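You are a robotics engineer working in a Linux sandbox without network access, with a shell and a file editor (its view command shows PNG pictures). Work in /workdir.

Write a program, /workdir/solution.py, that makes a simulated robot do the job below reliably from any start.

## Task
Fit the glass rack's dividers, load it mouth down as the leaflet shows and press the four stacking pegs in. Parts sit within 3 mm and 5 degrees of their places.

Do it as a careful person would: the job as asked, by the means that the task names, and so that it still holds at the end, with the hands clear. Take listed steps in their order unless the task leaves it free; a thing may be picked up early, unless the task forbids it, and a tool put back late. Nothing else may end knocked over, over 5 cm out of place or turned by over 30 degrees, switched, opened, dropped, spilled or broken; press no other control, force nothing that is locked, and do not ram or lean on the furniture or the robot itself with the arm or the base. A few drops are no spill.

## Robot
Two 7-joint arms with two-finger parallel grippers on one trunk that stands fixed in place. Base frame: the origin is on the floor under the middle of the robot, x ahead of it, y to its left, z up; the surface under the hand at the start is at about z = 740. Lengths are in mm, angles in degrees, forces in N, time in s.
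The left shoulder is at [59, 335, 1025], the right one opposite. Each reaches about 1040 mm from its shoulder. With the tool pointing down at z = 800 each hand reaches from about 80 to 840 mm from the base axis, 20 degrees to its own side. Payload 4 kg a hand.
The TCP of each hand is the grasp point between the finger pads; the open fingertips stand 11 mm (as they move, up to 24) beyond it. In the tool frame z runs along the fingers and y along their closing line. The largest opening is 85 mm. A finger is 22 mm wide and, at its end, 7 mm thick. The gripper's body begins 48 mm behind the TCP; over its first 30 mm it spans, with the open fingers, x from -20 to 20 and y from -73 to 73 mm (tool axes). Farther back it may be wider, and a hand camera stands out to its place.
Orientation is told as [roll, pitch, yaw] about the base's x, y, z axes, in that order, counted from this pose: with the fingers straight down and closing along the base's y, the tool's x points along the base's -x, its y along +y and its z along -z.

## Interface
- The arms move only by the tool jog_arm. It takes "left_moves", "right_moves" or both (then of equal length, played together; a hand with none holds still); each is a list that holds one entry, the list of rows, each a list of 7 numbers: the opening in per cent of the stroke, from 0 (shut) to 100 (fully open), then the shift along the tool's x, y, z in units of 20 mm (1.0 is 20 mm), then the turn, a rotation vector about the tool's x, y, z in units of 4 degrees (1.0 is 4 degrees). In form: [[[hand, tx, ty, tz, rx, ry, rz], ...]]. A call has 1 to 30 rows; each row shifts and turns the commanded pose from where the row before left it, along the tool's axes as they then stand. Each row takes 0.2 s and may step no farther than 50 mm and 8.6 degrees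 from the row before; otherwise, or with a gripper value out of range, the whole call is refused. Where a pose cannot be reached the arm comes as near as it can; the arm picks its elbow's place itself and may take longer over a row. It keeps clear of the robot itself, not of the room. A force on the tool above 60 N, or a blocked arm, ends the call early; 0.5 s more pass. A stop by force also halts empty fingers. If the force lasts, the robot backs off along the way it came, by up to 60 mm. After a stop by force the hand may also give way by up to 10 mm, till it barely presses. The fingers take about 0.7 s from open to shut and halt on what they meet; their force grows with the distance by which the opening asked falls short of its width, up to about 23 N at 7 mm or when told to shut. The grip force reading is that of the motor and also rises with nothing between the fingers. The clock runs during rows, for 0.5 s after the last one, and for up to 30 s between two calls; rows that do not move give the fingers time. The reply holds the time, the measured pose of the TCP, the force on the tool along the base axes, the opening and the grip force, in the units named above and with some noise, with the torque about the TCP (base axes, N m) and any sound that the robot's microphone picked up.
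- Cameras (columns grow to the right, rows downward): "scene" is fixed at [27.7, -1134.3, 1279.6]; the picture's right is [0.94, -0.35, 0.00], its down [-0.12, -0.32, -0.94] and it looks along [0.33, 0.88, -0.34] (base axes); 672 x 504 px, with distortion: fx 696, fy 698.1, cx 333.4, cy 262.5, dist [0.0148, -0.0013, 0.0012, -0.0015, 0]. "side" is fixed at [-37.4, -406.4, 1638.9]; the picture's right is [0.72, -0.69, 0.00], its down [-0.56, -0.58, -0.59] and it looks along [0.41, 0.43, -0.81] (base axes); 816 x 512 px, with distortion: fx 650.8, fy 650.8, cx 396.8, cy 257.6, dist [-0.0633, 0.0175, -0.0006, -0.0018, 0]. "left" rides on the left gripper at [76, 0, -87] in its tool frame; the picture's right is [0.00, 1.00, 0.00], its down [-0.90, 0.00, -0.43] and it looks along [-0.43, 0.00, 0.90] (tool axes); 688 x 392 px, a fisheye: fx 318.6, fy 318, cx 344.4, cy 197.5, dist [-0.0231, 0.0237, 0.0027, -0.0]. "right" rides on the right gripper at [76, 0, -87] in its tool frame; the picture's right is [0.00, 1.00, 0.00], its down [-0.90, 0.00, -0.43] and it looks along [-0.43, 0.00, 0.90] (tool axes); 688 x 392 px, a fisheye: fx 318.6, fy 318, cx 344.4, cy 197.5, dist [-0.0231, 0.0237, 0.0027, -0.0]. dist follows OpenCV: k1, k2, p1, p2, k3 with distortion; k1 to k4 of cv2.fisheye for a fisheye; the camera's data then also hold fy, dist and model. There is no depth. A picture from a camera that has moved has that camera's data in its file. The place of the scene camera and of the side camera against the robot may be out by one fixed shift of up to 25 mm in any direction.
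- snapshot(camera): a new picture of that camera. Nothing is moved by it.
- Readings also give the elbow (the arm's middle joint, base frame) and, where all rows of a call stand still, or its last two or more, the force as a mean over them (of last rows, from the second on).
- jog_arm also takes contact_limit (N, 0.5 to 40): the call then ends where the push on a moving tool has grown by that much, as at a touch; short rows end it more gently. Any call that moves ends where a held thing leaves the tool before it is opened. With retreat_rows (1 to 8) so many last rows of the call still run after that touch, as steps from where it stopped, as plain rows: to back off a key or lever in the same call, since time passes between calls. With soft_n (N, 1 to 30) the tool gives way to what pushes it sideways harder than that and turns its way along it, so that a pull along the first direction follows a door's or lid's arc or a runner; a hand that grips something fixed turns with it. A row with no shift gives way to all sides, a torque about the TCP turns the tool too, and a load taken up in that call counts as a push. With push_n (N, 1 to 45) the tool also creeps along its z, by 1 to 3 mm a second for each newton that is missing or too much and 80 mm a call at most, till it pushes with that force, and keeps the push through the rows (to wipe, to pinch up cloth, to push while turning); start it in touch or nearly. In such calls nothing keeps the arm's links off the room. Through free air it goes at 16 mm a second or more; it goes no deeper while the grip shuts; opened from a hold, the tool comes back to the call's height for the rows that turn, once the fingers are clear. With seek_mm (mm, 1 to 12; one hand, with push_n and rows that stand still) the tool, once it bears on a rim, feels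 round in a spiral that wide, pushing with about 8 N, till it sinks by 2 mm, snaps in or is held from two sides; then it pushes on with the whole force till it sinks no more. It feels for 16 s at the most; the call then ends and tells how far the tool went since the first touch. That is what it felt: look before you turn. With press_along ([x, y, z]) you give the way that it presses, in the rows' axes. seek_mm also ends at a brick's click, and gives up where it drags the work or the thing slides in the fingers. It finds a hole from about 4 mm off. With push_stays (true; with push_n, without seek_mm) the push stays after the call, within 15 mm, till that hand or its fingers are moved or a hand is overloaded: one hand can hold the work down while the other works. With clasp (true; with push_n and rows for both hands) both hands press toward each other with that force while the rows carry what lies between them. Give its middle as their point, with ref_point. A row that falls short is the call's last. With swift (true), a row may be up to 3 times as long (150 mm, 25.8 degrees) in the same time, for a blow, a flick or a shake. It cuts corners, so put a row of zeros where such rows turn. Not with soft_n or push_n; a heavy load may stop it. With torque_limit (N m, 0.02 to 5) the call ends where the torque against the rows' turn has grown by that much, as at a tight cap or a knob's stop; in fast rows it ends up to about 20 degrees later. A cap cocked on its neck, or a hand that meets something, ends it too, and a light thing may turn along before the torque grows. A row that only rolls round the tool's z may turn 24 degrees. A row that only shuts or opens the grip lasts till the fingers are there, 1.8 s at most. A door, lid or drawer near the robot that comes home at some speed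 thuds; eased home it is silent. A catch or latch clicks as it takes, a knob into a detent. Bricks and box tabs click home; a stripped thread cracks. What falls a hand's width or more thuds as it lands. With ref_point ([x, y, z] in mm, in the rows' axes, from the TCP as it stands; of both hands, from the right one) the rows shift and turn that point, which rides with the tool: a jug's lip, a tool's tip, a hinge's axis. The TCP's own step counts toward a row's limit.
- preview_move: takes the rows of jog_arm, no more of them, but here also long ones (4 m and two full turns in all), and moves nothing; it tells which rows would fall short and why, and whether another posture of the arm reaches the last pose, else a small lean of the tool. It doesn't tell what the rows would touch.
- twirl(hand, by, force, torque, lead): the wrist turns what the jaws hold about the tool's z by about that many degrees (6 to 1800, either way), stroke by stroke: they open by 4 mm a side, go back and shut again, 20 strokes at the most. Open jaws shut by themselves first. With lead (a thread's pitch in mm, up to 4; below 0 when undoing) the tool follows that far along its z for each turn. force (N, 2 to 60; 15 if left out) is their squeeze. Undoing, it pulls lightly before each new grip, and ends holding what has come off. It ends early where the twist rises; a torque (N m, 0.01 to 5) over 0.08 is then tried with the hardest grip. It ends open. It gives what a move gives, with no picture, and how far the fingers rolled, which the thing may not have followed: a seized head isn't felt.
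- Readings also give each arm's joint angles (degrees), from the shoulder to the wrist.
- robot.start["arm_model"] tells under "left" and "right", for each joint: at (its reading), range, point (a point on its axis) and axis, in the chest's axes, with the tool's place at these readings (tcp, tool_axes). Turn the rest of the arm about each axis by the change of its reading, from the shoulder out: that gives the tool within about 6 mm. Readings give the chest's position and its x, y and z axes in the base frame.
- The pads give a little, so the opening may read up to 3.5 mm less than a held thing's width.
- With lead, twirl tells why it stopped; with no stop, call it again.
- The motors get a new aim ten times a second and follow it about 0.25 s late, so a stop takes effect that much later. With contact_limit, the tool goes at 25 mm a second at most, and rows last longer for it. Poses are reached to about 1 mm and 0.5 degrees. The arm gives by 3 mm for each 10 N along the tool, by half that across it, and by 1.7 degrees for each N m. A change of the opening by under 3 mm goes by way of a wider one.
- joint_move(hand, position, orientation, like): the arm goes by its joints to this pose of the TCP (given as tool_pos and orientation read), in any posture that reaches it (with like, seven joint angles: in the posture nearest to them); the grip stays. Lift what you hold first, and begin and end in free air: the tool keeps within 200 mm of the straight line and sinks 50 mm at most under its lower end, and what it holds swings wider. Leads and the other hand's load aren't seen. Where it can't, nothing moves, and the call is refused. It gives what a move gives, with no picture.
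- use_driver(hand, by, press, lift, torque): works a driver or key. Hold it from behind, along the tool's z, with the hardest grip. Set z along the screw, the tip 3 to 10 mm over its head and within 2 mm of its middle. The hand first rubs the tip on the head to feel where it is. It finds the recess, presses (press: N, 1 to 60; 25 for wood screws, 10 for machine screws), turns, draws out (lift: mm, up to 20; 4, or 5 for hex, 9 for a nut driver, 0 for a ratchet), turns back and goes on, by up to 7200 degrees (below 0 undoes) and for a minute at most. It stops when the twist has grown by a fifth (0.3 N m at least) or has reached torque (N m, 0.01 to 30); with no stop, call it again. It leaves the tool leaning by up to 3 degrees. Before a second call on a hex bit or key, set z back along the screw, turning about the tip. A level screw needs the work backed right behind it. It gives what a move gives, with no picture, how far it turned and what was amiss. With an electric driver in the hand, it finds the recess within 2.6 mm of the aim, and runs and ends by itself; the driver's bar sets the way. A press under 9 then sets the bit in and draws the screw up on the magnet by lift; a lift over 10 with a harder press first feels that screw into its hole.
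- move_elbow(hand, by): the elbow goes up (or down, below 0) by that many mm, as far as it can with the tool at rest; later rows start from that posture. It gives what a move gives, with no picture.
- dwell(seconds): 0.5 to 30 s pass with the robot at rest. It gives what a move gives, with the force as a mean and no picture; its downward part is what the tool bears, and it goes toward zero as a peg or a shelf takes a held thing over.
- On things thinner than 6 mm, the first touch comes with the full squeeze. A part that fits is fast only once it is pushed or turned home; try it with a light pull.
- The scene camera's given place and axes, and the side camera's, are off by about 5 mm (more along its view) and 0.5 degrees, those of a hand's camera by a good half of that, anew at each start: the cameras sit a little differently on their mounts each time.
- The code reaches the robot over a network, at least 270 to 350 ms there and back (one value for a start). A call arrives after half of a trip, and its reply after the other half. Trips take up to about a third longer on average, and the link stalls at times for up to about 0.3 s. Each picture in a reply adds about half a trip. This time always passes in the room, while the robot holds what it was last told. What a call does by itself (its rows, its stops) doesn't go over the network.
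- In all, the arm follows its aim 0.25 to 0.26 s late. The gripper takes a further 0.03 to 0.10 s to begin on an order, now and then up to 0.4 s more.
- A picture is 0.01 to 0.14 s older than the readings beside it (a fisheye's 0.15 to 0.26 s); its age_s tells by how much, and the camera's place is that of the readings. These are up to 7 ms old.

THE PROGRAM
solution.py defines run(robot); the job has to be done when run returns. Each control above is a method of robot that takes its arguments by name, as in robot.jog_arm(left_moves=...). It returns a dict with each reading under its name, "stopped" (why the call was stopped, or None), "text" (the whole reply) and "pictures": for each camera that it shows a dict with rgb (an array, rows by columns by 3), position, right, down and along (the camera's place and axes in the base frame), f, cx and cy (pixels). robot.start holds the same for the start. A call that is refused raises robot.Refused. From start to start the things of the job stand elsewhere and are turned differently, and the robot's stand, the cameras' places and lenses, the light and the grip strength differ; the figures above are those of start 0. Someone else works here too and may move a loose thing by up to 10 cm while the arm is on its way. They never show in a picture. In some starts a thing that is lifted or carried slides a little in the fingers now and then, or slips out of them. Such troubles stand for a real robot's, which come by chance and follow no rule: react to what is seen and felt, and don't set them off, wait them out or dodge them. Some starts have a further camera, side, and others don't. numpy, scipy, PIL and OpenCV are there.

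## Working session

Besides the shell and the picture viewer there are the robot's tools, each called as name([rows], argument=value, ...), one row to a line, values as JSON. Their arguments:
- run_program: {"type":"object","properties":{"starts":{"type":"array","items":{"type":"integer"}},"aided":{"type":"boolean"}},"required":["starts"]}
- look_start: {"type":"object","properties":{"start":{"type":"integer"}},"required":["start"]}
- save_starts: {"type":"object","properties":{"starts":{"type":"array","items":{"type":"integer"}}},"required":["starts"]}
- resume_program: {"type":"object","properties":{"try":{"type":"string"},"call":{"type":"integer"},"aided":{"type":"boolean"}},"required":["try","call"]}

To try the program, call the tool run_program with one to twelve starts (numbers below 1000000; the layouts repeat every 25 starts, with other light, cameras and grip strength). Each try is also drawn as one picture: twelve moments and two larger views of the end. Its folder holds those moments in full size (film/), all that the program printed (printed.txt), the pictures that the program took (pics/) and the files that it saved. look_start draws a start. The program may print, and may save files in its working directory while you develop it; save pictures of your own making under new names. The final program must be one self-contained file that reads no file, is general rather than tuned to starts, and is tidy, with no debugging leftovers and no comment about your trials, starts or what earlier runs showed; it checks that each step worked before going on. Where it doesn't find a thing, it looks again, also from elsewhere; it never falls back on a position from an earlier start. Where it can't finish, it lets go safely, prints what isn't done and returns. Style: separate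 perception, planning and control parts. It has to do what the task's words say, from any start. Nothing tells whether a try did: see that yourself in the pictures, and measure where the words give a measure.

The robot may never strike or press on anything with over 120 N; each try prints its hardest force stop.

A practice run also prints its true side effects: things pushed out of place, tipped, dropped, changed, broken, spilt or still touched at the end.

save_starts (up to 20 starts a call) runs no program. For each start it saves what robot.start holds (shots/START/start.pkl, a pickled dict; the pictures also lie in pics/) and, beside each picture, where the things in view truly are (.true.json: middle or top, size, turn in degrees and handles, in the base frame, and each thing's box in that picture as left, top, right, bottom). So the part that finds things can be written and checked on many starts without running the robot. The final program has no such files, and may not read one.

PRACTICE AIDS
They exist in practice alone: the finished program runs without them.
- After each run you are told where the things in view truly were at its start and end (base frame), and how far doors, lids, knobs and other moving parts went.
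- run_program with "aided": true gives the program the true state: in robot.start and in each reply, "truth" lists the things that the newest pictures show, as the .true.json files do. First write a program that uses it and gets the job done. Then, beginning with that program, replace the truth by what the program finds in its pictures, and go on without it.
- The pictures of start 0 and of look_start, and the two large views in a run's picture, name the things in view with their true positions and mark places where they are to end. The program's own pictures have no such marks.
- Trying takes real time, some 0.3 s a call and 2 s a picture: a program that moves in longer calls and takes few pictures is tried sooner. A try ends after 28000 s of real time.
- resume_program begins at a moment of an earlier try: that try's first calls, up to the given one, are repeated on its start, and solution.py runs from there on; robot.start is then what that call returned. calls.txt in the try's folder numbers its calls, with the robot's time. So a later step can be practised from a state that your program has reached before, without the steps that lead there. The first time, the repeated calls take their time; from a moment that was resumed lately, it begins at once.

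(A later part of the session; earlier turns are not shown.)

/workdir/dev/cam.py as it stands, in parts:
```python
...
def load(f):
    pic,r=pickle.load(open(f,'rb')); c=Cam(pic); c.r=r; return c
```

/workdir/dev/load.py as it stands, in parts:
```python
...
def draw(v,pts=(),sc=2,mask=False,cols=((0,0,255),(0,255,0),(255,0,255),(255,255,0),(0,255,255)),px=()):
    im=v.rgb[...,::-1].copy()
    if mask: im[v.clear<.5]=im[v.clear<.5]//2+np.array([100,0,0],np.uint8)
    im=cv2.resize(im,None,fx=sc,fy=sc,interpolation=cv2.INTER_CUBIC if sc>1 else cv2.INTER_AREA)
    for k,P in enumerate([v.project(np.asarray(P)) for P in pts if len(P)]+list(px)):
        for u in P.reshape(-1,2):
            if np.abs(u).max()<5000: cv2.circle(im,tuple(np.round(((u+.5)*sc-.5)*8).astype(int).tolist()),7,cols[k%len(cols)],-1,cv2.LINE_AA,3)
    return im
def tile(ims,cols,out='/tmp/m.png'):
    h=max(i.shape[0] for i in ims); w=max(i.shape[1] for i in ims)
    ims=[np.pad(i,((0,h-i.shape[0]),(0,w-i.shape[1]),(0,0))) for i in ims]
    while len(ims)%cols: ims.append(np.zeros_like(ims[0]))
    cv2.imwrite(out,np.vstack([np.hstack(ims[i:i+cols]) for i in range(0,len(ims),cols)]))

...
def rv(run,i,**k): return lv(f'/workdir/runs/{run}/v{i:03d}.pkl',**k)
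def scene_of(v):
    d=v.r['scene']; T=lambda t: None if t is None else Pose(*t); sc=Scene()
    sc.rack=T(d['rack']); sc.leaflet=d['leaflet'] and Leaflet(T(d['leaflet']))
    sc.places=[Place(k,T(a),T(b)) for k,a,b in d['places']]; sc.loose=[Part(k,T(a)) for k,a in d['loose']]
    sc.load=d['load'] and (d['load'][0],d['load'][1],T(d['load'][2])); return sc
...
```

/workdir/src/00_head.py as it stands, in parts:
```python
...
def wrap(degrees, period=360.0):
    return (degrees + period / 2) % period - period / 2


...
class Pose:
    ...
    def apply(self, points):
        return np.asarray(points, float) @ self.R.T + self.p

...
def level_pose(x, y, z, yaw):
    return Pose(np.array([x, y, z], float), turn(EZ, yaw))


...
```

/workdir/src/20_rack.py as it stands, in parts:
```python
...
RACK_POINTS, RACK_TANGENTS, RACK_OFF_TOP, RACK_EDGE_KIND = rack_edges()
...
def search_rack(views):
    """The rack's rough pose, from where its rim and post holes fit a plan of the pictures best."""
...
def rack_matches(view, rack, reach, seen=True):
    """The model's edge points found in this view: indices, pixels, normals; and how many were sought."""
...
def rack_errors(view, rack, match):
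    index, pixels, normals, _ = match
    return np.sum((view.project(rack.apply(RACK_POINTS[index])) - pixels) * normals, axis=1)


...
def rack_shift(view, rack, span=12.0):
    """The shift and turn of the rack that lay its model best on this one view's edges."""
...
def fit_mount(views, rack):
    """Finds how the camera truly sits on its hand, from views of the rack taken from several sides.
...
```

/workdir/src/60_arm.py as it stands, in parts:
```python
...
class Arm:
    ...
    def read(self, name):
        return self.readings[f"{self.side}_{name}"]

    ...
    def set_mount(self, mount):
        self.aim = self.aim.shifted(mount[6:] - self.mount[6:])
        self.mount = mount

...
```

```bash
cd /workdir; cat src/50_plan.py; cat dev/debug.py
```

```text
# ======================================================================================
# Planning
# ======================================================================================

SIDES = {"left": 1, "right": -1}
HIGH_HOVER, LOW_HOVER = 90.0, 42.0
ELBOW_SWINGS = np.radians([[20.0], [35.0], [50.0]])


def hand_angles(side, R):
    """The tool's lean as a level rotation vector, and its yaw counted within what this arm's wrist turns through."""
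    axis = np.cross(-EZ, R[:, 2])
    lean = unit(axis) * angle_between(-EZ, R[:, 2])
    middle = 135.0 * SIDES[side]
    return np.array([lean[0], lean[1], middle + wrap(heading(from_rotvec(-lean) @ R @ -EX) - middle)])


def path_through(side, waypoints, step, turn_step=8.4):
    """Poses along straight lines through the waypoints, no more than a step apart, each waypoint twice."""
    poses = []
    for a, b in zip(waypoints, waypoints[1:]):
        first, last = hand_angles(side, a.R), hand_angles(side, b.R)
        change = np.hypot(*(last - first)[:2]) + abs(last[2] - first[2])
        count = int(max(1, np.ceil(np.linalg.norm(b.p - a.p) / step), np.ceil(change / turn_step)))
        poses += poses[-1:]
        for share in np.arange(1, count + 1) / count:
            x, y, yaw = first + share * (last - first)
            poses.append(Pose(a.p + share * (b.p - a.p), from_rotvec([x, y, 0]) @ tool_axes(yaw)))
    return poses


def backed(tool, by):
    return tool.shifted(-by * tool.R[:, 2])


def raised(tool, by):
    return tool.shifted(by * EZ)


def entry_height(kind):
    """How far over its seat a part is held while the cameras check it."""
    return PIN + 16 if kind == "peg" else DIVIDER_HEIGHT + 18


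def grip_width(kind, in_hand):
    """How wide a part is between the fingers that hold it in this way."""
    if kind in DIVIDERS:
        return DIVIDER_THICK
    return height_of(kind) if abs(in_hand.R[1, 2]) > 0.7 else 19.0 if kind == "peg" else 45.0


def release_gap(kind):
    return 8.0 if kind in GLASSES else 11.0


def finger_floor(part):
    """How low the fingertips may go beside a part: clear of the trays' rims, unless it lies lower."""
    return TABLE + TRAY_RIM if part.tilt < 20 else min(part.surface()[:, 2].min() + 1.0, TABLE + TRAY_RIM)


def turns_of(kind):
    """The turns about its upright that leave a part looking the same."""
    return [level_pose(0, 0, 0, yaw) for yaw in range(0, 360, 180 if kind in DIVIDERS else 15)]


def grips_for(part):
    """Ways to hold a part, the best first: their cost, and the tool's pose in the part's frame."""
    kind, upright = part.kind, part.tilt < 20
    rows = []
    if kind in DIVIDERS:
        for lean, along in itertools.product((0, 15, -15, 30, -30), (-10, 0, 10, -17, 17, -52, 52, -66, 66, -80, 80)):
            rows.append((abs(lean) + 0.3 * abs(along + 6), tool_axes(0, lean), [along, 0, 40], 12))
    else:
        height = 37 if kind == "peg" else 68 if upright else part.height - 20
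        for lean, sign in itertools.product(range(0, 46, 15) if upright else range(30, 151, 15), (1, -1)):
            cos, sin = np.cos(np.radians(lean)), np.sin(np.radians(lean))
            past = (7.5 - 11 * abs(cos)) / sin if kind == "peg" and not upright else 12.0
            cost = lean if upright else 25 + 0.4 * min(abs(lean - 55), abs(lean - 100) + 10) + 20 * abs(cos) ** 6
            if lean or sign > 0:
                rows.append((cost, tool_axes(0, sign * lean), [0, 0, height - 0.5 * (12 - past) * cos], past))
    if kind == "peg" and not upright:
        for sign, (aside, past) in itertools.product((1, -1), ((0, 7.5), (2, 5.3), (-2, 5.3), (5.7, 5.3), (-5.7, 5.3))):
            rows.append((60 + abs(aside), turn(EX, sign * 90), [aside, 0, part.height / 2], past))
    grips = [(cost, Pose(np.array(point, float), R), past) for cost, R, point, past in rows]
    return [(cost, backed(grip, fingertip(grip_width(kind, grip.inverse())) - past))
            for cost, grip, past in sorted(grips, key=lambda row: row[0])]


def skewed(part, by):
    """A part's pose once closing fingers have swung it round on the table by so many degrees."""
    return Pose(part.middle, turn(EZ, by)) @ part.pose.shifted(-part.middle)


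@dataclass
class Fetch:
    """A plan to pick a part up: which hand holds it how, and where it could then go."""
    cost: float
    side: str
    part: Part
    grip: Pose
    skew: float
    opening: float
    end: Pose

    @property
    def tool(self):
        return skewed(self.part, self.skew) @ self.grip


class Planner:
    """Chooses grips, ways and viewpoints that are within reach and keep the hands clear of things."""

    def __init__(self, scene, start):
        self.scene = scene
        self.shoulder, self.bones = {}, {}
        chest = Pose(np.array(start["chest position"], float), np.array(start["chest axes"], float).T)
        for side in SIDES:
            model = start["arm_model"][side]
            shoulder, elbow, wrist = np.array(model["point"], float)[[1, 3, 5]]
            self.shoulder[side] = chest.apply(shoulder)
            self.bones[side] = np.linalg.norm([elbow - shoulder, wrist - elbow, model["tcp"] - wrist], axis=1)
        self.random = np.random.default_rng(0)
        self.daring = 0.0

    def whim(self):
        """A random cost that makes plans differ after setbacks."""
        return self.daring * self.random.random()

    def spare(self, side, tool):
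        """How far a pose is from the nearest of the arm's limits, in mm or thirds of a degree; the elbow may swing."""
        (upper, fore, hand), sign = self.bones[side], SIDES[side]
        arm = backed(tool, hand).p - self.shoulder[side]
        length = np.linalg.norm(arm)
        stretch = min(upper + fore - 8 - length, 0.4 * (length - 270))
        if stretch < 0:
            return stretch
        along, ahead = arm / length, (upper ** 2 - fore ** 2 + length ** 2) / (2 * length)
        up = unit(EZ - along[2] * along)
        swings = np.cos(ELBOW_SWINGS) * up + sign * np.sin(ELBOW_SWINGS) * np.cross(up, along)
        forearm = unit(arm - ahead * along - np.sqrt(upper ** 2 - ahead ** 2) * swings) @ tool.R
        bend = np.degrees(np.arccos(forearm[:, 2]))
        yaw = sign * hand_angles(side, tool.R)[2]
        roll = yaw + wrap(sign * np.degrees(np.arctan2(-forearm[:, 1], -forearm[:, 0])) - yaw)
        lift = np.degrees(np.arcsin(along[2]) + np.arccos(ahead / upper))
        wrist = np.minimum.reduce([112 - bend, 0.5 * (bend - 8), roll - 3, 357 - roll]).max()
        return min(stretch, 3 * min(wrist, 92 - lift, yaw + 42, 305 - yaw))

    def strain(self, side, *tools):
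        """0 where the arm reaches all these poses at ease, more near its limits, infinite beyond them."""
        spare = min(self.spare(side, tool) for tool in tools)
        return np.inf if spare < 0 else max(0.0, 0.4 * (36 - spare))

    @staticmethod
    def room(tools, opening, obstacles, floor=TABLE + TRAY_RIM):
        """The hand's least clearance in these poses; its fingertips may go down to the floor."""
        balls = hand_balls(round(opening))
        lowest = np.where(balls[:, 2] > -15, floor, TABLE + TRAY_RIM + 4) + balls[:, 3]
        least = 10.0
        for tool in tools:
            points = tool.apply(balls[:, :3])
            if (points[:, 2] < lowest).any():
                return -1.0
            for group in (balls[:, 2] > -60, balls[:, 2] <= -60):
                least = clearance(obstacles, points[group], balls[group, 3], least)
            if least < 0:
                break
        return least

    def pick_room(self, part, tool, opening, but=None):
        sweep = [tool] + [way(tool, by) for by in (20, LOW_HOVER, HIGH_HOVER) for way in (backed, raised)]
        return self.room(sweep if tool.R[2, 2] > -0.99 else sweep[::2], opening,
                         self.scene.obstacles(but or part) + self.scene.fittings, finger_floor(part))

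    def best_few(self, options, room_of, count=3):
        """Of (cost, *rest) options the few cheapest, a lack of room counted in; those without room are left out."""
        kept = []
        for cost, *rest in sorted((option for option in options if np.isfinite(option[0])), key=lambda o: o[0]):
            if len(kept) >= count and cost > kept[count - 1][0]:
                break
            room = room_of(*rest)
            if room > 1.0:
                kept = sorted(kept + [(cost + 60 / room - 6, *rest)], key=lambda option: option[0])
        return kept[:count]

    def turn_cost(self, side, a, b):
        return 0.06 * np.abs(hand_angles(side, a.R) - hand_angles(side, b.R)).sum() + self.whim()

    def seats(self, side, kind, in_hand, targets, coming_from, but=None):
        """Ways to set a held part at one of the targets: cost, the target's index and the part's pose there."""
        options, rise = [], entry_height(kind)
        for index, target in enumerate(targets):
            near_first = 0.03 * (500 - np.linalg.norm(target.p[:2] - self.shoulder[side][:2]))
            for spin in turns_of(kind):
                tool = target @ spin @ in_hand.inverse()
                if tool.R[2, 2] > 0.05 or abs(tool.R[2, 1]) > 0.3:
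                    continue
                cost = self.strain(side, tool, raised(tool, rise + 25)) + self.turn_cost(side, coming_from, tool)
                options.append((cost + near_first + 0.03 * SIDES[side] * target.p[1], index, target @ spin))
        obstacles = self.scene.obstacles(but) + self.scene.fittings

        def room_of(_, seat):
            tool = seat @ in_hand.inverse()
            sweep = [raised(tool, by) for by in (0, 20, rise, HIGH_HOVER)]
            return self.room(sweep, grip_width(kind, in_hand) + release_gap(kind), obstacles, finger_floor(Part(kind, seat)))

        return self.best_few(options, room_of)

    def picks(self, side, part, grip, now, but):
        """Ways to come down on a part with this grip: cost, the grip as turned round the part, skew and opening."""
        options, width = [], grip_width(part.kind, grip.inverse())
        skews = (0, 15, -15, 30, -30) if part.kind == "peg" and part.tilt >= 20 else (0,)
        for skew in skews[:3] if width > 50 else skews:
            pose, span = skewed(part, skew), width + 0.6 * abs(skew)
            for held in (spin @ grip for spin in turns_of(part.kind)):
                tool = pose @ held
                if tool.R[2, 2] < -0.45 and (part.tilt < 20 or abs(tool.R[2, 1]) < 0.3):
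                    cost = self.strain(side, tool, backed(tool, HIGH_HOVER), raised(tool, HIGH_HOVER))
                    cost += 0.8 * abs(skew) + self.turn_cost(side, now, tool)
                    options += [(cost + extra, held, skew, span + gap) for extra, gap in ((0, 21), (4, 11))]

        def room_of(held, skew, opening):
            return self.pick_room(part, skewed(part, skew) @ held, opening, but)

        return self.best_few(options, room_of, 2)

    def fetches(self, part, targets, hands, but=None, enough=6):
        """Plans to pick a part up such that it can be set at one of the targets, the best first."""
        plans = []
        for (grip_cost, grip), side in itertools.product(grips_for(part), SIDES):
            if len(plans) >= enough and (enough == 1 or grip_cost > plans[enough - 1].cost):
                break
            picks = self.picks(side, part, grip, hands[side], but)
            if not picks:
                continue
            across = 0.2 * max(0.0, -SIDES[side] * (part.middle[1] - self.scene.rack.p[1]))
            ends = self.seats(side, part.kind, grip.inverse(), targets, part.pose @ picks[0][1], but or part)
            plans += [Fetch(grip_cost + across + cost + end_cost, side, part, *pick, seat @ grip)
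                      for (cost, *pick), (end_cost, _, seat) in itertools.product(picks, ends[:2])]
            plans.sort(key=lambda plan: plan.cost)
        return plans

    def route(self, side, start, goal, opening, load=None, others=(), but=None):
        """Waypoints that lead up, across and down to the goal by a short, safe way; None if there are none."""
        balls = np.vstack([hand_balls(round(opening))[::5], body_balls()])
        if load is not None:
            balls = np.vstack([balls, np.column_stack([load, np.zeros(len(load))])])
        tall = list(others) + ([self.scene.leaflet] if self.scene.leaflet else [])
        low = [obstacle for obstacle in self.scene.obstacles(but) if obstacle is not self.scene.leaflet]

        def gaps(*tools):
            """The room beyond the safe margins: beside the tall things, and over the table and the low ones."""
            points = np.vstack([tool.apply(balls[:, :3]) for tool in tools])
            radii = np.tile(balls[:, 3], len(tools))
            over, under = np.min(points[:, 2] - radii) - TABLE - CLIP_TOP - 12, points[:, 2] - radii < TABLE + 190
            if over > 0 and under.any():
                over = clearance(low, points[under], radii[under], 15) - 14
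            return clearance(tall, points, radii, 12) - 8, over

        def column(end, tight):
            free = []
            for tool in (raised(end, by) for by in np.arange(0, 300, 10)):
                beside, over = gaps(tool)
                if beside < tight or self.spare(side, tool) < min(0, self.spare(side, end) - 8):
                    break
                free += [tool] * bool(over > 0)
            return free[:1] + free[1:14:3]

        def free(a, b):
            if (id(a), id(b)) not in tried:
                tools = [a] + path_through(side, [a, b], 15.0)
                beside, over = gaps(*tools)
                leaving, arriving = any(a is tool for tool in exits), any(b is tool for tool in entries)
                tried[id(a), id(b)] = (over > -1 and beside >= min(tight_start * leaving, tight_goal * arriving)
                                       and min(self.spare(side, tool) for tool in tools[::3]) >= least_spare)
            return tried[id(a), id(b)]

        def length(way):
            points = np.array([tool.p for tool in (start, *way, goal)])
            return np.linalg.norm(np.diff(points, axis=0), axis=1).sum() + 0.5 * points[:, 2].max() + 15 * len(way)

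        tight_start, tight_goal = min(0, gaps(start)[0] - 1), np.clip(gaps(goal)[0] - 1, -8, 0)
        least_spare = min(0, self.spare(side, start) - 8)
        exits, entries, tried = column(start, tight_start), column(goal, tight_goal), {}
        if not exits or not entries:
            return None
        detours = [()] + [(via,) for via in self.vias(side, exits[0], entries[0]) if min(gaps(via)) > 0]
        for way in sorted(((a, *detour, b) for a in exits for b in entries for detour in detours), key=length):
            if all(free(a, b) for a, b in zip(way, way[1:])):
                return [*way, goal]
        return None

    def vias(self, side, a, b):
        """Poses by way of which the hand might get from one pose to another."""
        yaw = (hand_angles(side, a.R)[2] + hand_angles(side, b.R)[2]) / 2
        spots = [point + shift for point in (a.p, (a.p + b.p) / 2, b.p)
                 for shift in (0, -130 * EX, 130 * SIDES[side] * EY, 130 * (SIDES[side] * EY - EX))]
        poses = [Pose(np.array([*spot[:2], z]), R) for spot in spots for R in (a.R, b.R, tool_axes(yaw))
                 for z in (max(a.p[2], b.p[2]), max(min(a.p[2], b.p[2]) + 80, TABLE + 230))]
        return [pose for pose in poses if self.spare(side, pose) > 0]

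    def viewpoints(self, side, point, now, distance=300.0):
        """Poses from which a hand's camera looks down on a point, the best first."""
        options = []
        for yaw, lean in itertools.product(range(0, 360, 30), (0, 15, -15, -30, 30)):
            R = tool_axes(yaw, lean)
            sight = R @ turn(EY, -14) @ EZ
            tool = Pose(point - distance * sight - R @ CAMERA_ON_TOOL, R)
            options.append((self.strain(side, tool) + self.turn_cost(side, now, tool) + 0.3 * abs(lean + 5), tool))
        obstacles = self.scene.obstacles()
        return [tool for _, tool in self.best_few(options, lambda tool: self.room([tool], STROKE, obstacles))]

    def lookouts(self, side, part, now, avoid):
        """Poses from which the idle hand's camera sees a part over the rack from aside, the best first."""
        options, sign = [], SIDES[side]
        glance = turn(EY, -12) @ turn(EX, 14 * sign)
        for swing, distance, roll in itertools.product(range(-40, 61, 10), (330, 370, 420), (0, 25, 50)):
            away = turn(EZ, sign * (90 + swing)) @ EX
            sight = from_rotvec(42 * np.cross(EZ, away)) @ tool_axes(sign * swing) @ glance
            R = sight @ turn(EZ, -sign * roll) @ glance.T
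            tool = Pose(part.middle - distance * sight[:, 2] - R @ CAMERA_ON_TOOL, R)
            edge_on = abs(unit(sight[:, 2] * [1, 1, 0]) @ part.pose.R[:, 0]) if part.kind in DIVIDERS else 0
            cost = 0.1 * (distance - 330) + 0.05 * (abs(swing) + roll) + 40 * edge_on ** 6
            options.append((self.strain(side, tool) + cost + 0.03 * np.linalg.norm(tool.p - now.p) + self.whim(), tool))
        obstacles = self.scene.obstacles() + list(avoid)
        return [tool for _, tool in self.best_few(options, lambda tool: self.room([tool], STROKE, obstacles) - 5, 4)]

    def pushes(self, part, point):
        """Sides and poses in which shut fingertips touch this point on a part's top, the best first."""
        options = []
        for side, yaw, lean in itertools.product(SIDES, range(0, 360, 15), (0, 15, -15)):
            tool = backed(Pose(point, tool_axes(part.pose.yaw + yaw, lean)), fingertip(0))
            across = 30 * abs(tool.R[:, 0] @ part.pose.R[:, 0]) if part.kind in DIVIDERS else 0
            options.append((self.strain(side, tool, raised(tool, HIGH_HOVER)) + abs(lean) + across
                            + self.turn_cost(side, Pose(point, TOOL_DOWN), tool), side, tool))
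        obstacles = [obstacle for obstacle in self.scene.obstacles() if obstacle.distance(point) > 8]
        found = self.best_few(options, lambda _, tool: self.room([raised(tool, by) for by in (-3, 30)], 0, obstacles), 6)
        return [option[1:] for option in found]

    def stopovers(self, part, targets, hands):
        """Poses on free, level spots at which a part can be put down so as to get a better grip on it."""
        kind, others = part.kind, self.scene.obstacles(but=part) + self.scene.fittings
        spots = [spot for spot in self.scene.stands if clearance(others, np.array([spot + 15 * EZ]), enough=60) > 44]
        spots.sort(key=lambda spot: np.linalg.norm(spot - part.middle) + 2 * abs(spot[0] - 500) + 5 * self.whim())
        low, high = (radius_of(kind, h) for h in (0.3 * part.height, 0.9 * part.height)) if kind not in DIVIDERS else (0, 0)
        poses = []
        for spot in spots[:3]:
            upright = [Pose(spot, np.eye(3))]
            if kind != "peg" or part.tilt < 20:
                poses += upright
            if kind not in DIVIDERS and part.tilt >= 20 and targets:
                for yaw in (180, 120, 240, 60, 300):
                    axis = unit(turn(EZ, yaw) @ EX * 0.6 * part.height + (high - low) * EZ)
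                    middle = spot + radius_of(kind, part.height / 2) * EZ
                    lying = Part(kind, Pose(middle - axis * part.height / 2, axes_around(axis)))
                    if self.fetches(lying, targets if kind == "peg" else upright, hands, but=part, enough=1):
                        poses.append(lying.pose)
        return poses

# ---- development only
import pickle as _pk, time as _tm, traceback as _tb
np.set_printoptions(suppress=True,precision=1,linewidth=250)
_lf=open('log.txt','w')
def log(*a): print(*a,file=_lf,flush=True)
_n=[0]; _calls=[0]; _job=[None]
def _ps(P): return '%s ax%s yaw%.1f'%(P.p,(P.R[:,2]*100).round().astype(int),P.yaw)
def _look2(self):
    pic=self.robot.snapshot(camera=self.side)["pictures"][self.side]
    _n[0]+=1; _calls[0]+=1
    v=self.view(pic); v.name='v%03d'%_n[0]
    meta={k:x for k,x in self.readings.items() if k not in('pictures','text')}; meta.update(side=self.side,mount=self.mount,other_mount=self.other.mount)
    J=_job[0]; sc=J.scene; T=lambda P: None if P is None else (P.p,P.R)
    meta['scene']=dict(rack=T(sc.rack),leaflet=T(sc.leaflet and sc.leaflet.pose),places=[(p.kind,T(p.pose),T(p.filled)) for p in sc.places],loose=[(p.kind,T(p.pose)) for p in sc.loose],load=J.load and (J.load.arm.side,J.load.kind,T(J.load.in_hand)))
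    p=dict(pic); p['rgb']=cv2.imencode('.png',pic['rgb'][...,::-1])[1].tobytes()
    _pk.dump((p,meta),open(v.name+'.pkl','wb'))
    log('     look',v.name,self.side,self.pose.p,'call',_calls[0])
    return v
Arm.look=_look2
_jog=Arm._jog
def _jog2(self,poses,**o):
    _jog(self,poses,**o); r=self.readings; _calls[0]+=1
    extra={k:x for k,x in r.items() if not k.startswith(('left','right','chest')) and k not in('text','time','pictures','truth','stopped') and not k.startswith('stopped in')}
    log('     #%d %s t%.1f n%d'%(_calls[0],self.side[0],r['time'],len(poses)),self.pose.p,'e',self.pose.p-poses[-1].p,hand_angles(self.side,self.pose.R).round(),'F',self.force,'w',self.opening,'TW%s'%np.round(self.read('joint angles')) if self.twisted else '',{k:v for k,v in o.items() if k!='press_along'} or '',(r['stopped'] or '')[:110],extra or '')
Arm._jog=_jog2
def _wrap(owner,name,show):
    f=getattr(owner,name) if owner else globals()[name]
    def g(*a,**k):
        t=_tm.process_time()
        try: r=f(*a,**k)
        except Setback as e:
            if not getattr(e,'told',0): e.told=1; log('!! SETBACK in',name,':',e)
            raise
        s=show(r,*a,**k)
        if s: log(s,'(%.1fs)'%(_tm.process_time()-t))
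        return r
    if owner: setattr(owner,name,g)
    else: globals()[name]=g
_init=Job.__init__
def _init2(self,robot): _job[0]=self; _init(self,robot)
Job.__init__=_init2
def _cp(r,*a): _calls[0]+=1; return None if r else '  preview NO '+a[0].side+' '+_pv[0]
_pv=['']
_wrap(Arm,'can_pass',_cp)
def _ut(r,s,p): _calls[0]+=1; return '!! untwist %s -> %s %s'%(s.side,s.pose.p,np.round(s.read('joint angles')))
_wrap(Arm,'untwist',_ut)
_wrap(Planner,'route',lambda r,s,side,a,b,*x,**k:None if r else '!! no route %s %s %s -> %s %s'%(side,a.p,hand_angles(side,a.R),b.p,hand_angles(side,b.R)))
_loose=lambda sc:' | '.join('%s %s t%.0f f%.2f'%(p.kind,p.middle,p.tilt,p.fit) for p in sc.loose)
_wrap(Job,'calibrate',lambda r,s,arm,**k:'CAL %s %d %s rack %s'%(arm.side,len(r),arm.mount.round(2).tolist(),_ps(s.scene.rack)))
_wrap(Job,'survey',lambda r,s:'SURVEY leaflet %s\n  %s'%(_ps(s.scene.leaflet.pose),_loose(s.scene)))
_wrap(Job,'choose_fetch',lambda r,s,k,t:(lambda r,so:('RELAY ' if so else '')+'PLAN %s %s at %s tilt %.0f cost %.1f skew %d open %.0f tool %s %s end %s %s'%(r.side,k,r.part.middle,r.part.tilt,r.cost,r.skew,r.opening,r.tool.p,hand_angles(r.side,r.tool.R),r.end.p,hand_angles(r.side,r.end.R)))(*r))
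_wrap(Job,'fetch',lambda r,s,k,t:'HELD %s w %.1f in hand %s'%(k,s.load.arm.opening,_ps(s.load.in_hand)))
_wrap(Job,'sight',lambda r,s,**k:'  slid %.1f'%r)
_wrap(None,'fit_held',lambda r,*a:'  INHAND %s %s fit %.2f'%(r.kind,_ps(r.pose),r.fit))
_wrap(None,'fit_rack',lambda r,*a,**k:'  rack %s %.2f share %.2f'%(r[0].p[:2],r[0].yaw,r[1]))
_wrap(Scene,'measure',lambda r,s,v,place:'MEASURE %s %s err %s fit %.2f d %s'%(r.kind,place.pose.p[:2],np.array(place.error(r)),r.fit,r.middle-Part(r.kind,place.pose).middle))
_re=Scene.recheck
def _re2(self,views,centre,reach):
    b={id(p):(p,p.middle) for p in self.loose}; t=_tm.process_time(); _re(self,views,centre,reach)
    log('  recheck',' '.join('%s%s:%.2f'%(p.kind[0],p.middle-b[id(p)][1],p.fit) for p in self.loose if id(p) in b and (p.middle!=b[id(p)][1]).any()),'(%.1fs)'%(_tm.process_time()-t))
    for p,m in b.values():
        if p not in self.loose: log('!! LOST',p.kind,m)
    for p in self.loose:
        if id(p) not in b: log('!! FOUND',p.kind,p.middle,'tilt %.0f fit %.2f'%(p.tilt,p.fit))
Scene.recheck=_re2
for _k in ('fill_next','put_in','put_down','final_check','look_at','post_lookout','search','push_home','closer_look'): _wrap(Job,_k,lambda *a,**k:None)
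_run=run
def run(robot):
    pm=robot.preview_move
    def pv(**k):
        r=pm(**k); _pv[0]=r['text'][:300].replace('\n',' '); return r
    robot.preview_move=pv
    try: _run(robot)
    except Exception:
        log(_tb.format_exc()); raise
    log('END',sum(bool(p.filled) for p in _job[0].scene.places))
```

```bash
cd /workdir; cat dev/load.py; grep -v '^     #' runs/012_start52/log.txt | cut -c1-160 | head -40
```

```text
import glob,pickle,sys,os,time,json
for _f in sorted(glob.glob('/workdir/src/*.py')): exec(compile(open(_f).read(),_f,'exec'))
np.set_printoptions(suppress=True,linewidth=170,precision=2)
Z6=np.zeros(9)
def rp(r,side): return Pose(np.array(r[side+'_tool_pos'],float),Rotation.from_euler('xyz',r[side+'_orientation'],degrees=True).as_matrix()@TOOL_DOWN)
CAL=pickle.load(open('/workdir/dev/cal007.pkl','rb'))
def v7(s,i): return lv(f'/workdir/runs/007_start{s}/v{i:03d}.pkl',mount=CAL[s,'left' if 2<=i<=10 else 'right'])
def lv(f,side='left',mount=None,w=None):
    pic,r=pickle.load(open(f,'rb'))
    if isinstance(pic['rgb'],bytes):
        pic['rgb']=cv2.imdecode(np.frombuffer(pic['rgb'],np.uint8),1)[...,::-1]; side=r['side']
        if mount is None: mount=r['mount']
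    if mount is None: mount=Z6
    mount=np.r_[mount,np.zeros(9-len(mount))]; T=rp(r,side).shifted(mount[6:]); w=r.get(side+'_grip_width',85) if w is None else w
    v=None
    if 'other_mount' in r:
        A=Arm(None,side,r); B=Arm(None,'left' if side=='right' else 'right',r); A.other=B; A.mount=mount; B.mount=r['other_mount']; v=A.view(pic)
    v=v or View(pic,[T.apply(p) for p in finger_parts(w)],mount); v.tool=T; v.r=r; return v
def sv(s):
    d=pickle.load(open(f'/workdir/shots/{s}/start.pkl','rb')); return [View(d['pictures'][c],[rp(d,c).apply(p) for p in finger_parts(85)],Z6) for c in ('left','right')]
def draw(v,pts=(),sc=2,mask=False,cols=((0,0,255),(0,255,0),(255,0,255),(255,255,0),(0,255,255)),px=()):
    im=v.rgb[...,::-1].copy()
    if mask: im[v.clear<.5]=im[v.clear<.5]//2+np.array([100,0,0],np.uint8)
    im=cv2.resize(im,None,fx=sc,fy=sc,interpolation=cv2.INTER_CUBIC if sc>1 else cv2.INTER_AREA)
    for k,P in enumerate([v.project(np.asarray(P)) for P in pts if len(P)]+list(px)):
        for u in P.reshape(-1,2):
            if np.abs(u).max()<5000: cv2.circle(im,tuple(np.round(((u+.5)*sc-.5)*8).astype(int).tolist()),7,cols[k%len(cols)],-1,cv2.LINE_AA,3)
    return im
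def tile(ims,cols,out='/tmp/m.png'):
    h=max(i.shape[0] for i in ims); w=max(i.shape[1] for i in ims)
    ims=[np.pad(i,((0,h-i.shape[0]),(0,w-i.shape[1]),(0,0))) for i in ims]
    while len(ims)%cols: ims.append(np.zeros_like(ims[0]))
    cv2.imwrite(out,np.vstack([np.hstack(ims[i:i+cols]) for i in range(0,len(ims),cols)]))

def pe(v,part):
    p,t,o,rim,vis=part_edges(part,v.pose.p); return p[vis]
def crop(v,im,sc,P,m=25):
    u=v.project(np.asarray(P).reshape(-1,3)); a=np.maximum(u.min(0)-m,0); b=u.max(0)+m
    return im[int(a[1]*sc):int(b[1]*sc),int(a[0]*sc):int(b[0]*sc)]

def rv(run,i,**k): return lv(f'/workdir/runs/{run}/v{i:03d}.pkl',**k)
def scene_of(v):
    d=v.r['scene']; T=lambda t: None if t is None else Pose(*t); sc=Scene()
    sc.rack=T(d['rack']); sc.leaflet=d['leaflet'] and Leaflet(T(d['leaflet']))
    sc.places=[Place(k,T(a),T(b)) for k,a,b in d['places']]; sc.loose=[Part(k,T(a)) for k,a in d['loose']]
    sc.load=d['load'] and (d['load'][0],d['load'][1],T(d['load'][2])); return sc
def ov(v,sc=1,scene=None):
    S=scene or scene_of(v); P=[pe(v,p) for p in S.things()]
    return draw(v,[np.vstack(P)[::2] if P else []],sc=sc)
     look v001 right [ 444.3 -449.8 1028.8] call 3
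     look v002 left [ 420.4   60.3 1041.2] call 5
     look v003 left [513.8 127.3 960.2] call 8
     look v004 left [523.2   3.4 933.7] call 11
     look v005 left [434.3   5.2 934.6] call 14
     look v006 left [514.3  63.9 929.6] call 17
     look v007 left [455.6   4.6 929.3] call 20
     look v008 left [464.7 135.6 960.7] call 23
!! SETBACK in calibrate : the rack did not keep its place in the pictures
     look v009 right [ 444.1 -449.9 1028.9] call 24
     look v010 left [ 419.8   58.9 1039.8] call 26
     look v011 left [514.9 125.2 961.8] call 29
     look v012 left [521.8   4.3 932.5] call 32
     look v013 left [436.9   5.  932.2] call 35
     look v014 left [513.4  64.7 930.2] call 38
     look v015 left [456.5   5.5 931.5] call 41
     look v016 left [465.7 135.7 957. ] call 44
!! SETBACK in calibrate : the rack did not keep its place in the pictures
!! untwist left -> [ 444.6  451.8 1030. ] [-64.  30. -72.  92.  29.  80. 169.] (0.0s)
!! untwist right -> [ 444.7 -448.5 1029.6] [-63.  30. -72.  92.  29.  80. 168.] (0.0s)
     look v017 right [ 444.7 -448.5 1029.6] call 49
     look v018 left [ 418.7   58.2 1040.6] call 51
     look v019 left [511.9 125.8 962.6] call 54
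     look v020 left [519.8   5.7 932.6] call 57
     look v021 left [432.7   7.2 934.7] call 60
     look v022 left [511.8  62.7 931.4] call 63
     look v023 left [453.2   4.4 928.6] call 66
     look v024 left [465.6 135.8 957.7] call 69
!! SETBACK in calibrate : the rack did not keep its place in the pictures
!! untwist left -> [ 444.5  451.3 1030. ] [-63.  30. -72.  91.  29.  80. 169.] (0.0s)
!! untwist right -> [ 444.8 -448.3 1029.6] [-63.  30. -72.  92.  29.  80. 168.] (0.0s)
     look v025 right [ 444.8 -448.3 1029.6] call 74
     look v026 left [ 420.8   60.2 1038.8] call 76
     look v027 left [510.9 128.1 960.7] call 79
     look v028 left [523.1   4.7 933.2] call 82
     look v029 left [433.9   4.2 936.4] call 85
     look v030 left [513.4  64.1 929.9] call 88
     look v031 left [454.5   5.7 929.1] call 91
     look v032 left [463.1 137.4 957.2] call 94
!! SETBACK in calibrate : the rack did not keep its place in the pictures
```

```bash
cd /workdir; cat > /tmp/c.py <<'E'
exec(open('/workdir/dev/load.py').read())
vs=[rv('012_start52',i) for i in range(3,9)]
sc=scene_of(vs[0]); print(sc.rack.p, sc.rack.yaw)
for v in vs: print(rack_shift(v,sc.rack))
m,rack,share=fit_mount(vs,sc.rack); print(m,rack.p,rack.yaw,share)
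for v in vs:
    mt=rack_matches(v,rack,2); e=rack_errors(v,rack,mt); print(len(e),mt[3],np.sum(np.abs(e)<.9)/mt[3], v.grey.mean())
tile([draw(v,[rack.apply(RACK_POINTS)[::2]],sc=1) for v in vs],2)
E
python3 /tmp/c.py
```

```text
[513.9   5.2 740. ] 1.0
[ 4.5 13.5 -7.5  0. ]
[ 4.5  -0.75 -1.5  -0.75]
[ 3.75  3.    0.   -0.75]
[ 1.5   3.    0.   -0.75]
[ 0.75 -1.5   0.   -0.75]
[ -3.75   9.   -12.     0.  ]
[ 1.28 10.22 -9.95  1.63  0.43 -1.93] [516.93  12.56 740.97] 2.6963483466759692 0.14942528735632185
135 348 0.14655172413793102 90.54921
127 348 0.1925287356321839 81.271255
264 414 0.47101449275362317 86.918915
200 322 0.391304347826087 107.60394
244 333 0.4594594594594595 90.47906
236 360 0.4361111111111111 84.153755
```

View /tmp/m.png

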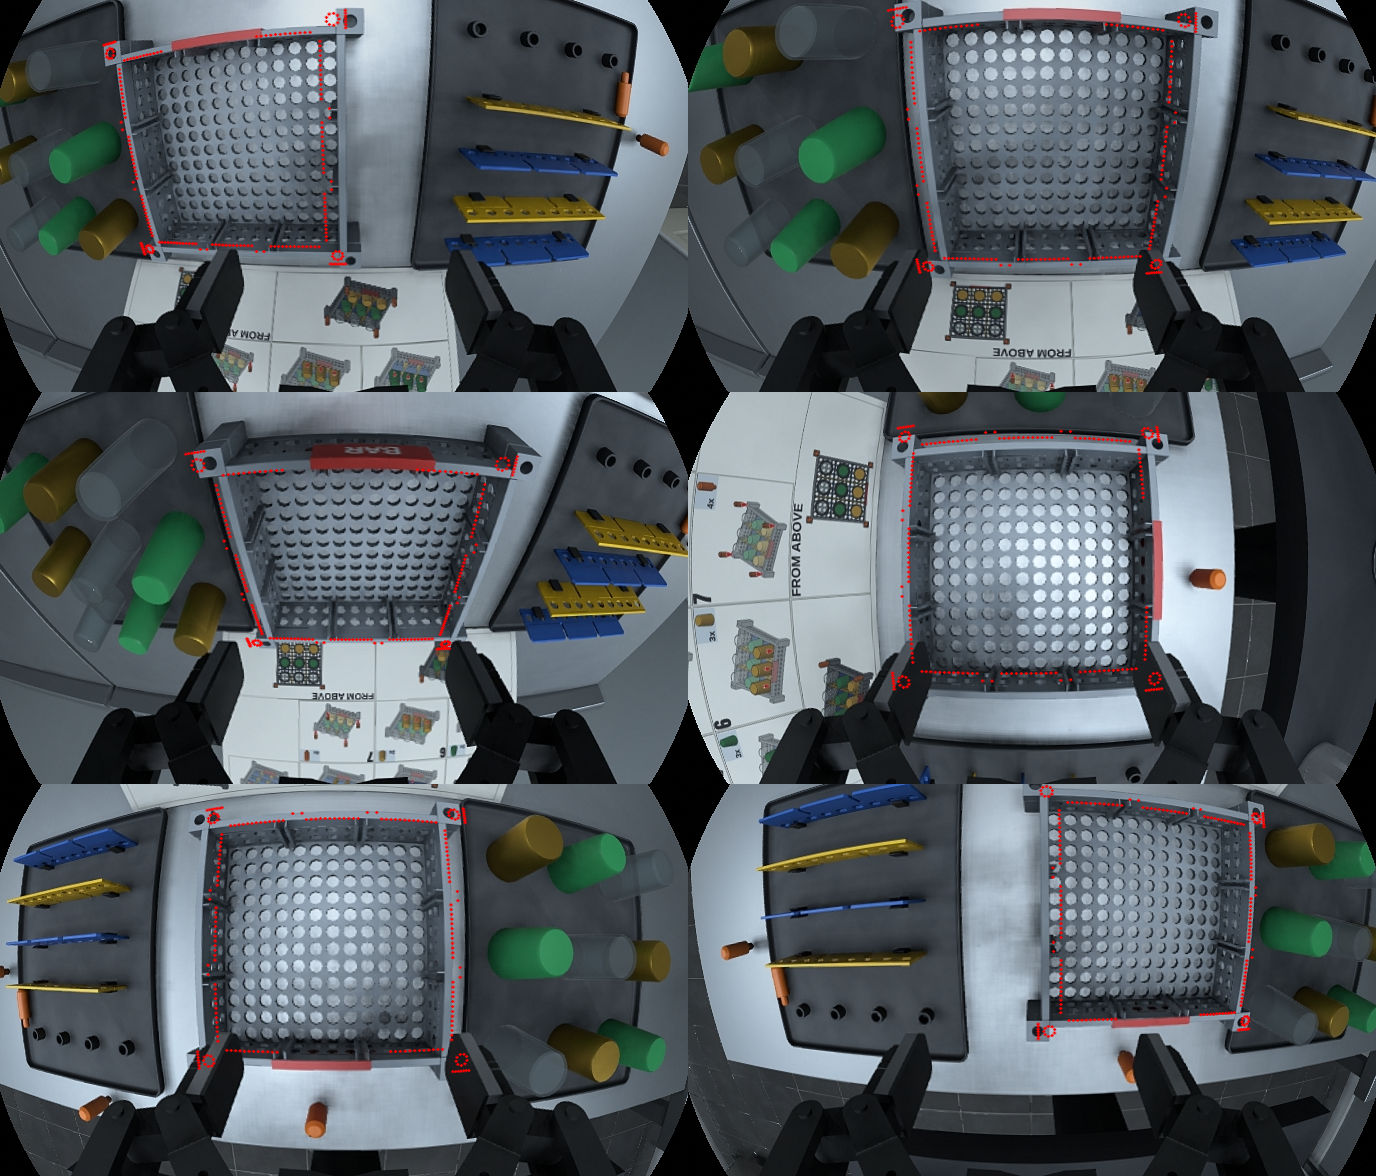

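```bash
cd /workdir; cat > /tmp/c.py <<'E'
exec(open('/workdir/dev/load.py').read())
vs=[rv('012_start52',i) for i in range(3,9)]
sc=scene_of(vs[0]); print(sc.rack.p, sc.rack.yaw)
m,rack,share=fit_mount(vs[1:5],sc.rack); print(m,rack.p,rack.yaw,share)
for v in vs:
    v.set_mount(np.r_[m,0,0,0])
    mt=rack_matches(v,rack,2); e=rack_errors(v,rack,mt); print(len(e),mt[3],np.sum(np.abs(e)<.9)/mt[3], v.grey.mean())
tile([draw(v,[rack.apply(RACK_POINTS)[::2]],sc=1) for v in vs[::5]],2)
E
python3 /tmp/c.py
```

```text
[513.9   5.2 740. ] 1.0
[ 0.1  -4.08 -0.67 -0.5  -0.24  0.03] [516.53   5.64 738.24] 0.46842031090944775 0.38390092879256965
136 318 0.22327044025157233 90.54921
187 340 0.39705882352941174 81.271255
240 419 0.4152744630071599 86.918915
190 323 0.3746130030959752 107.60394
214 324 0.5092592592592593 90.47906
185 394 0.21065989847715735 84.153755
```

View /tmp/m.png

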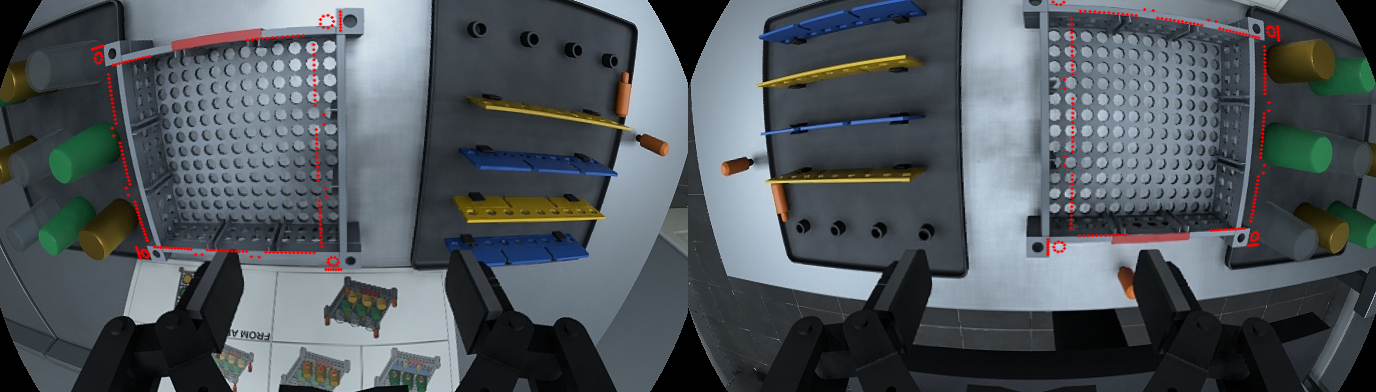

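```bash
cd /workdir; ls runs | sed 's/_start.*//' | uniq -c | tr '\n' ' '; cat > /tmp/c.py <<'E'
exec(open('/workdir/dev/load.py').read())
for s in range(50,62):
    run='012_start%d'%s
    v12=[rv(run,i) for i in (1,2)]
    vs=[rv(run,i) for i in range(3,9)]
    t=time.time(); r1=search_rack(v12); r2=search_rack(vs); t=time.time()-t
    r0=scene_of(vs[0]).rack
    r2=level_pose(*r2.p, r0.yaw+wrap(r2.yaw-r0.yaw,90))
    m,rack,share=fit_mount(vs,r2)
    print(s,'first',(r1.p-rack.p)[:2],'again',(r2.p-rack.p)[:2],round(r2.yaw-rack.yaw,1),m,round(share,2),round(t,1))
E
python3 /tmp/c.py
```

```text
      1 001       1 003       1 004       1 005       1 006       8 007       1 008       1 009      12 010       4 011      12 012 50 first [1.55 1.37] again [-0.44  1.61] -0.4 [ 0.53 -0.05 -1.89  0.04  0.04  0.2 ] 0.89 1.7
51 first [-2.28 -0.51] again [-0.28 -0.47] 1.1 [ 0.67  1.05  2.19 -0.09  0.15  0.11] 0.88 1.6
52 first [ -1.99 -18.61] again [-0.34  1.42] 0.5 [ 0.28 -2.24 -2.75 -0.27 -0.09 -0.06] 0.9 1.5
53 first [-3.82  2.74] again [-1.86  0.7 ] -0.4 [ 0.21  1.35 -0.38 -0.14  0.23  0.1 ] 0.87 1.5
54 first [-5.19  1.09] again [-1.23  1.71] -0.6 [-2.03  1.65 -3.22 -0.09  0.17 -0.4 ] 0.84 1.4
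55 first [-3.54 -3.94] again [-1.54 -3.98] -0.4 [ 3.16  0.11  1.78 -0.41  0.23 -0.05] 0.85 1.1
56 first [-2.18 -1.81] again [-0.15  0.16] 0.1 [ 0.15 -0.13 -2.63 -0.43 -0.02  0.09] 0.9 1.2
57 first [-0.01 -8.99] again [-1.92  0.83] -0.2 [-2.95  2.56 -0.91 -0.03  0.24 -0.1 ] 0.8 1.3
58 first [-2.3  -0.77] again [-1.92  1.2 ] -0.0 [ 0.18  2.72 -4.47 -0.07 -0.19  0.09] 0.84 1.6
59 first [-4.81  0.09] again [-0.81  0.16] 0.0 [-0.13  1.93  3.86  0.3  -0.17 -0.14] 0.87 1.5
60 first [-4.58 -2.57] again [0.   0.75] -0.1 [ 2.09 -0.31  1.14 -0.2   0.08 -0.01] 0.85 1.5
61 first [ 3.14 -3.61] again [-0.9  -1.68] -0.3 [-0.4  -0.46  5.68  0.4   0.05 -0.19] 0.86 1.4
```

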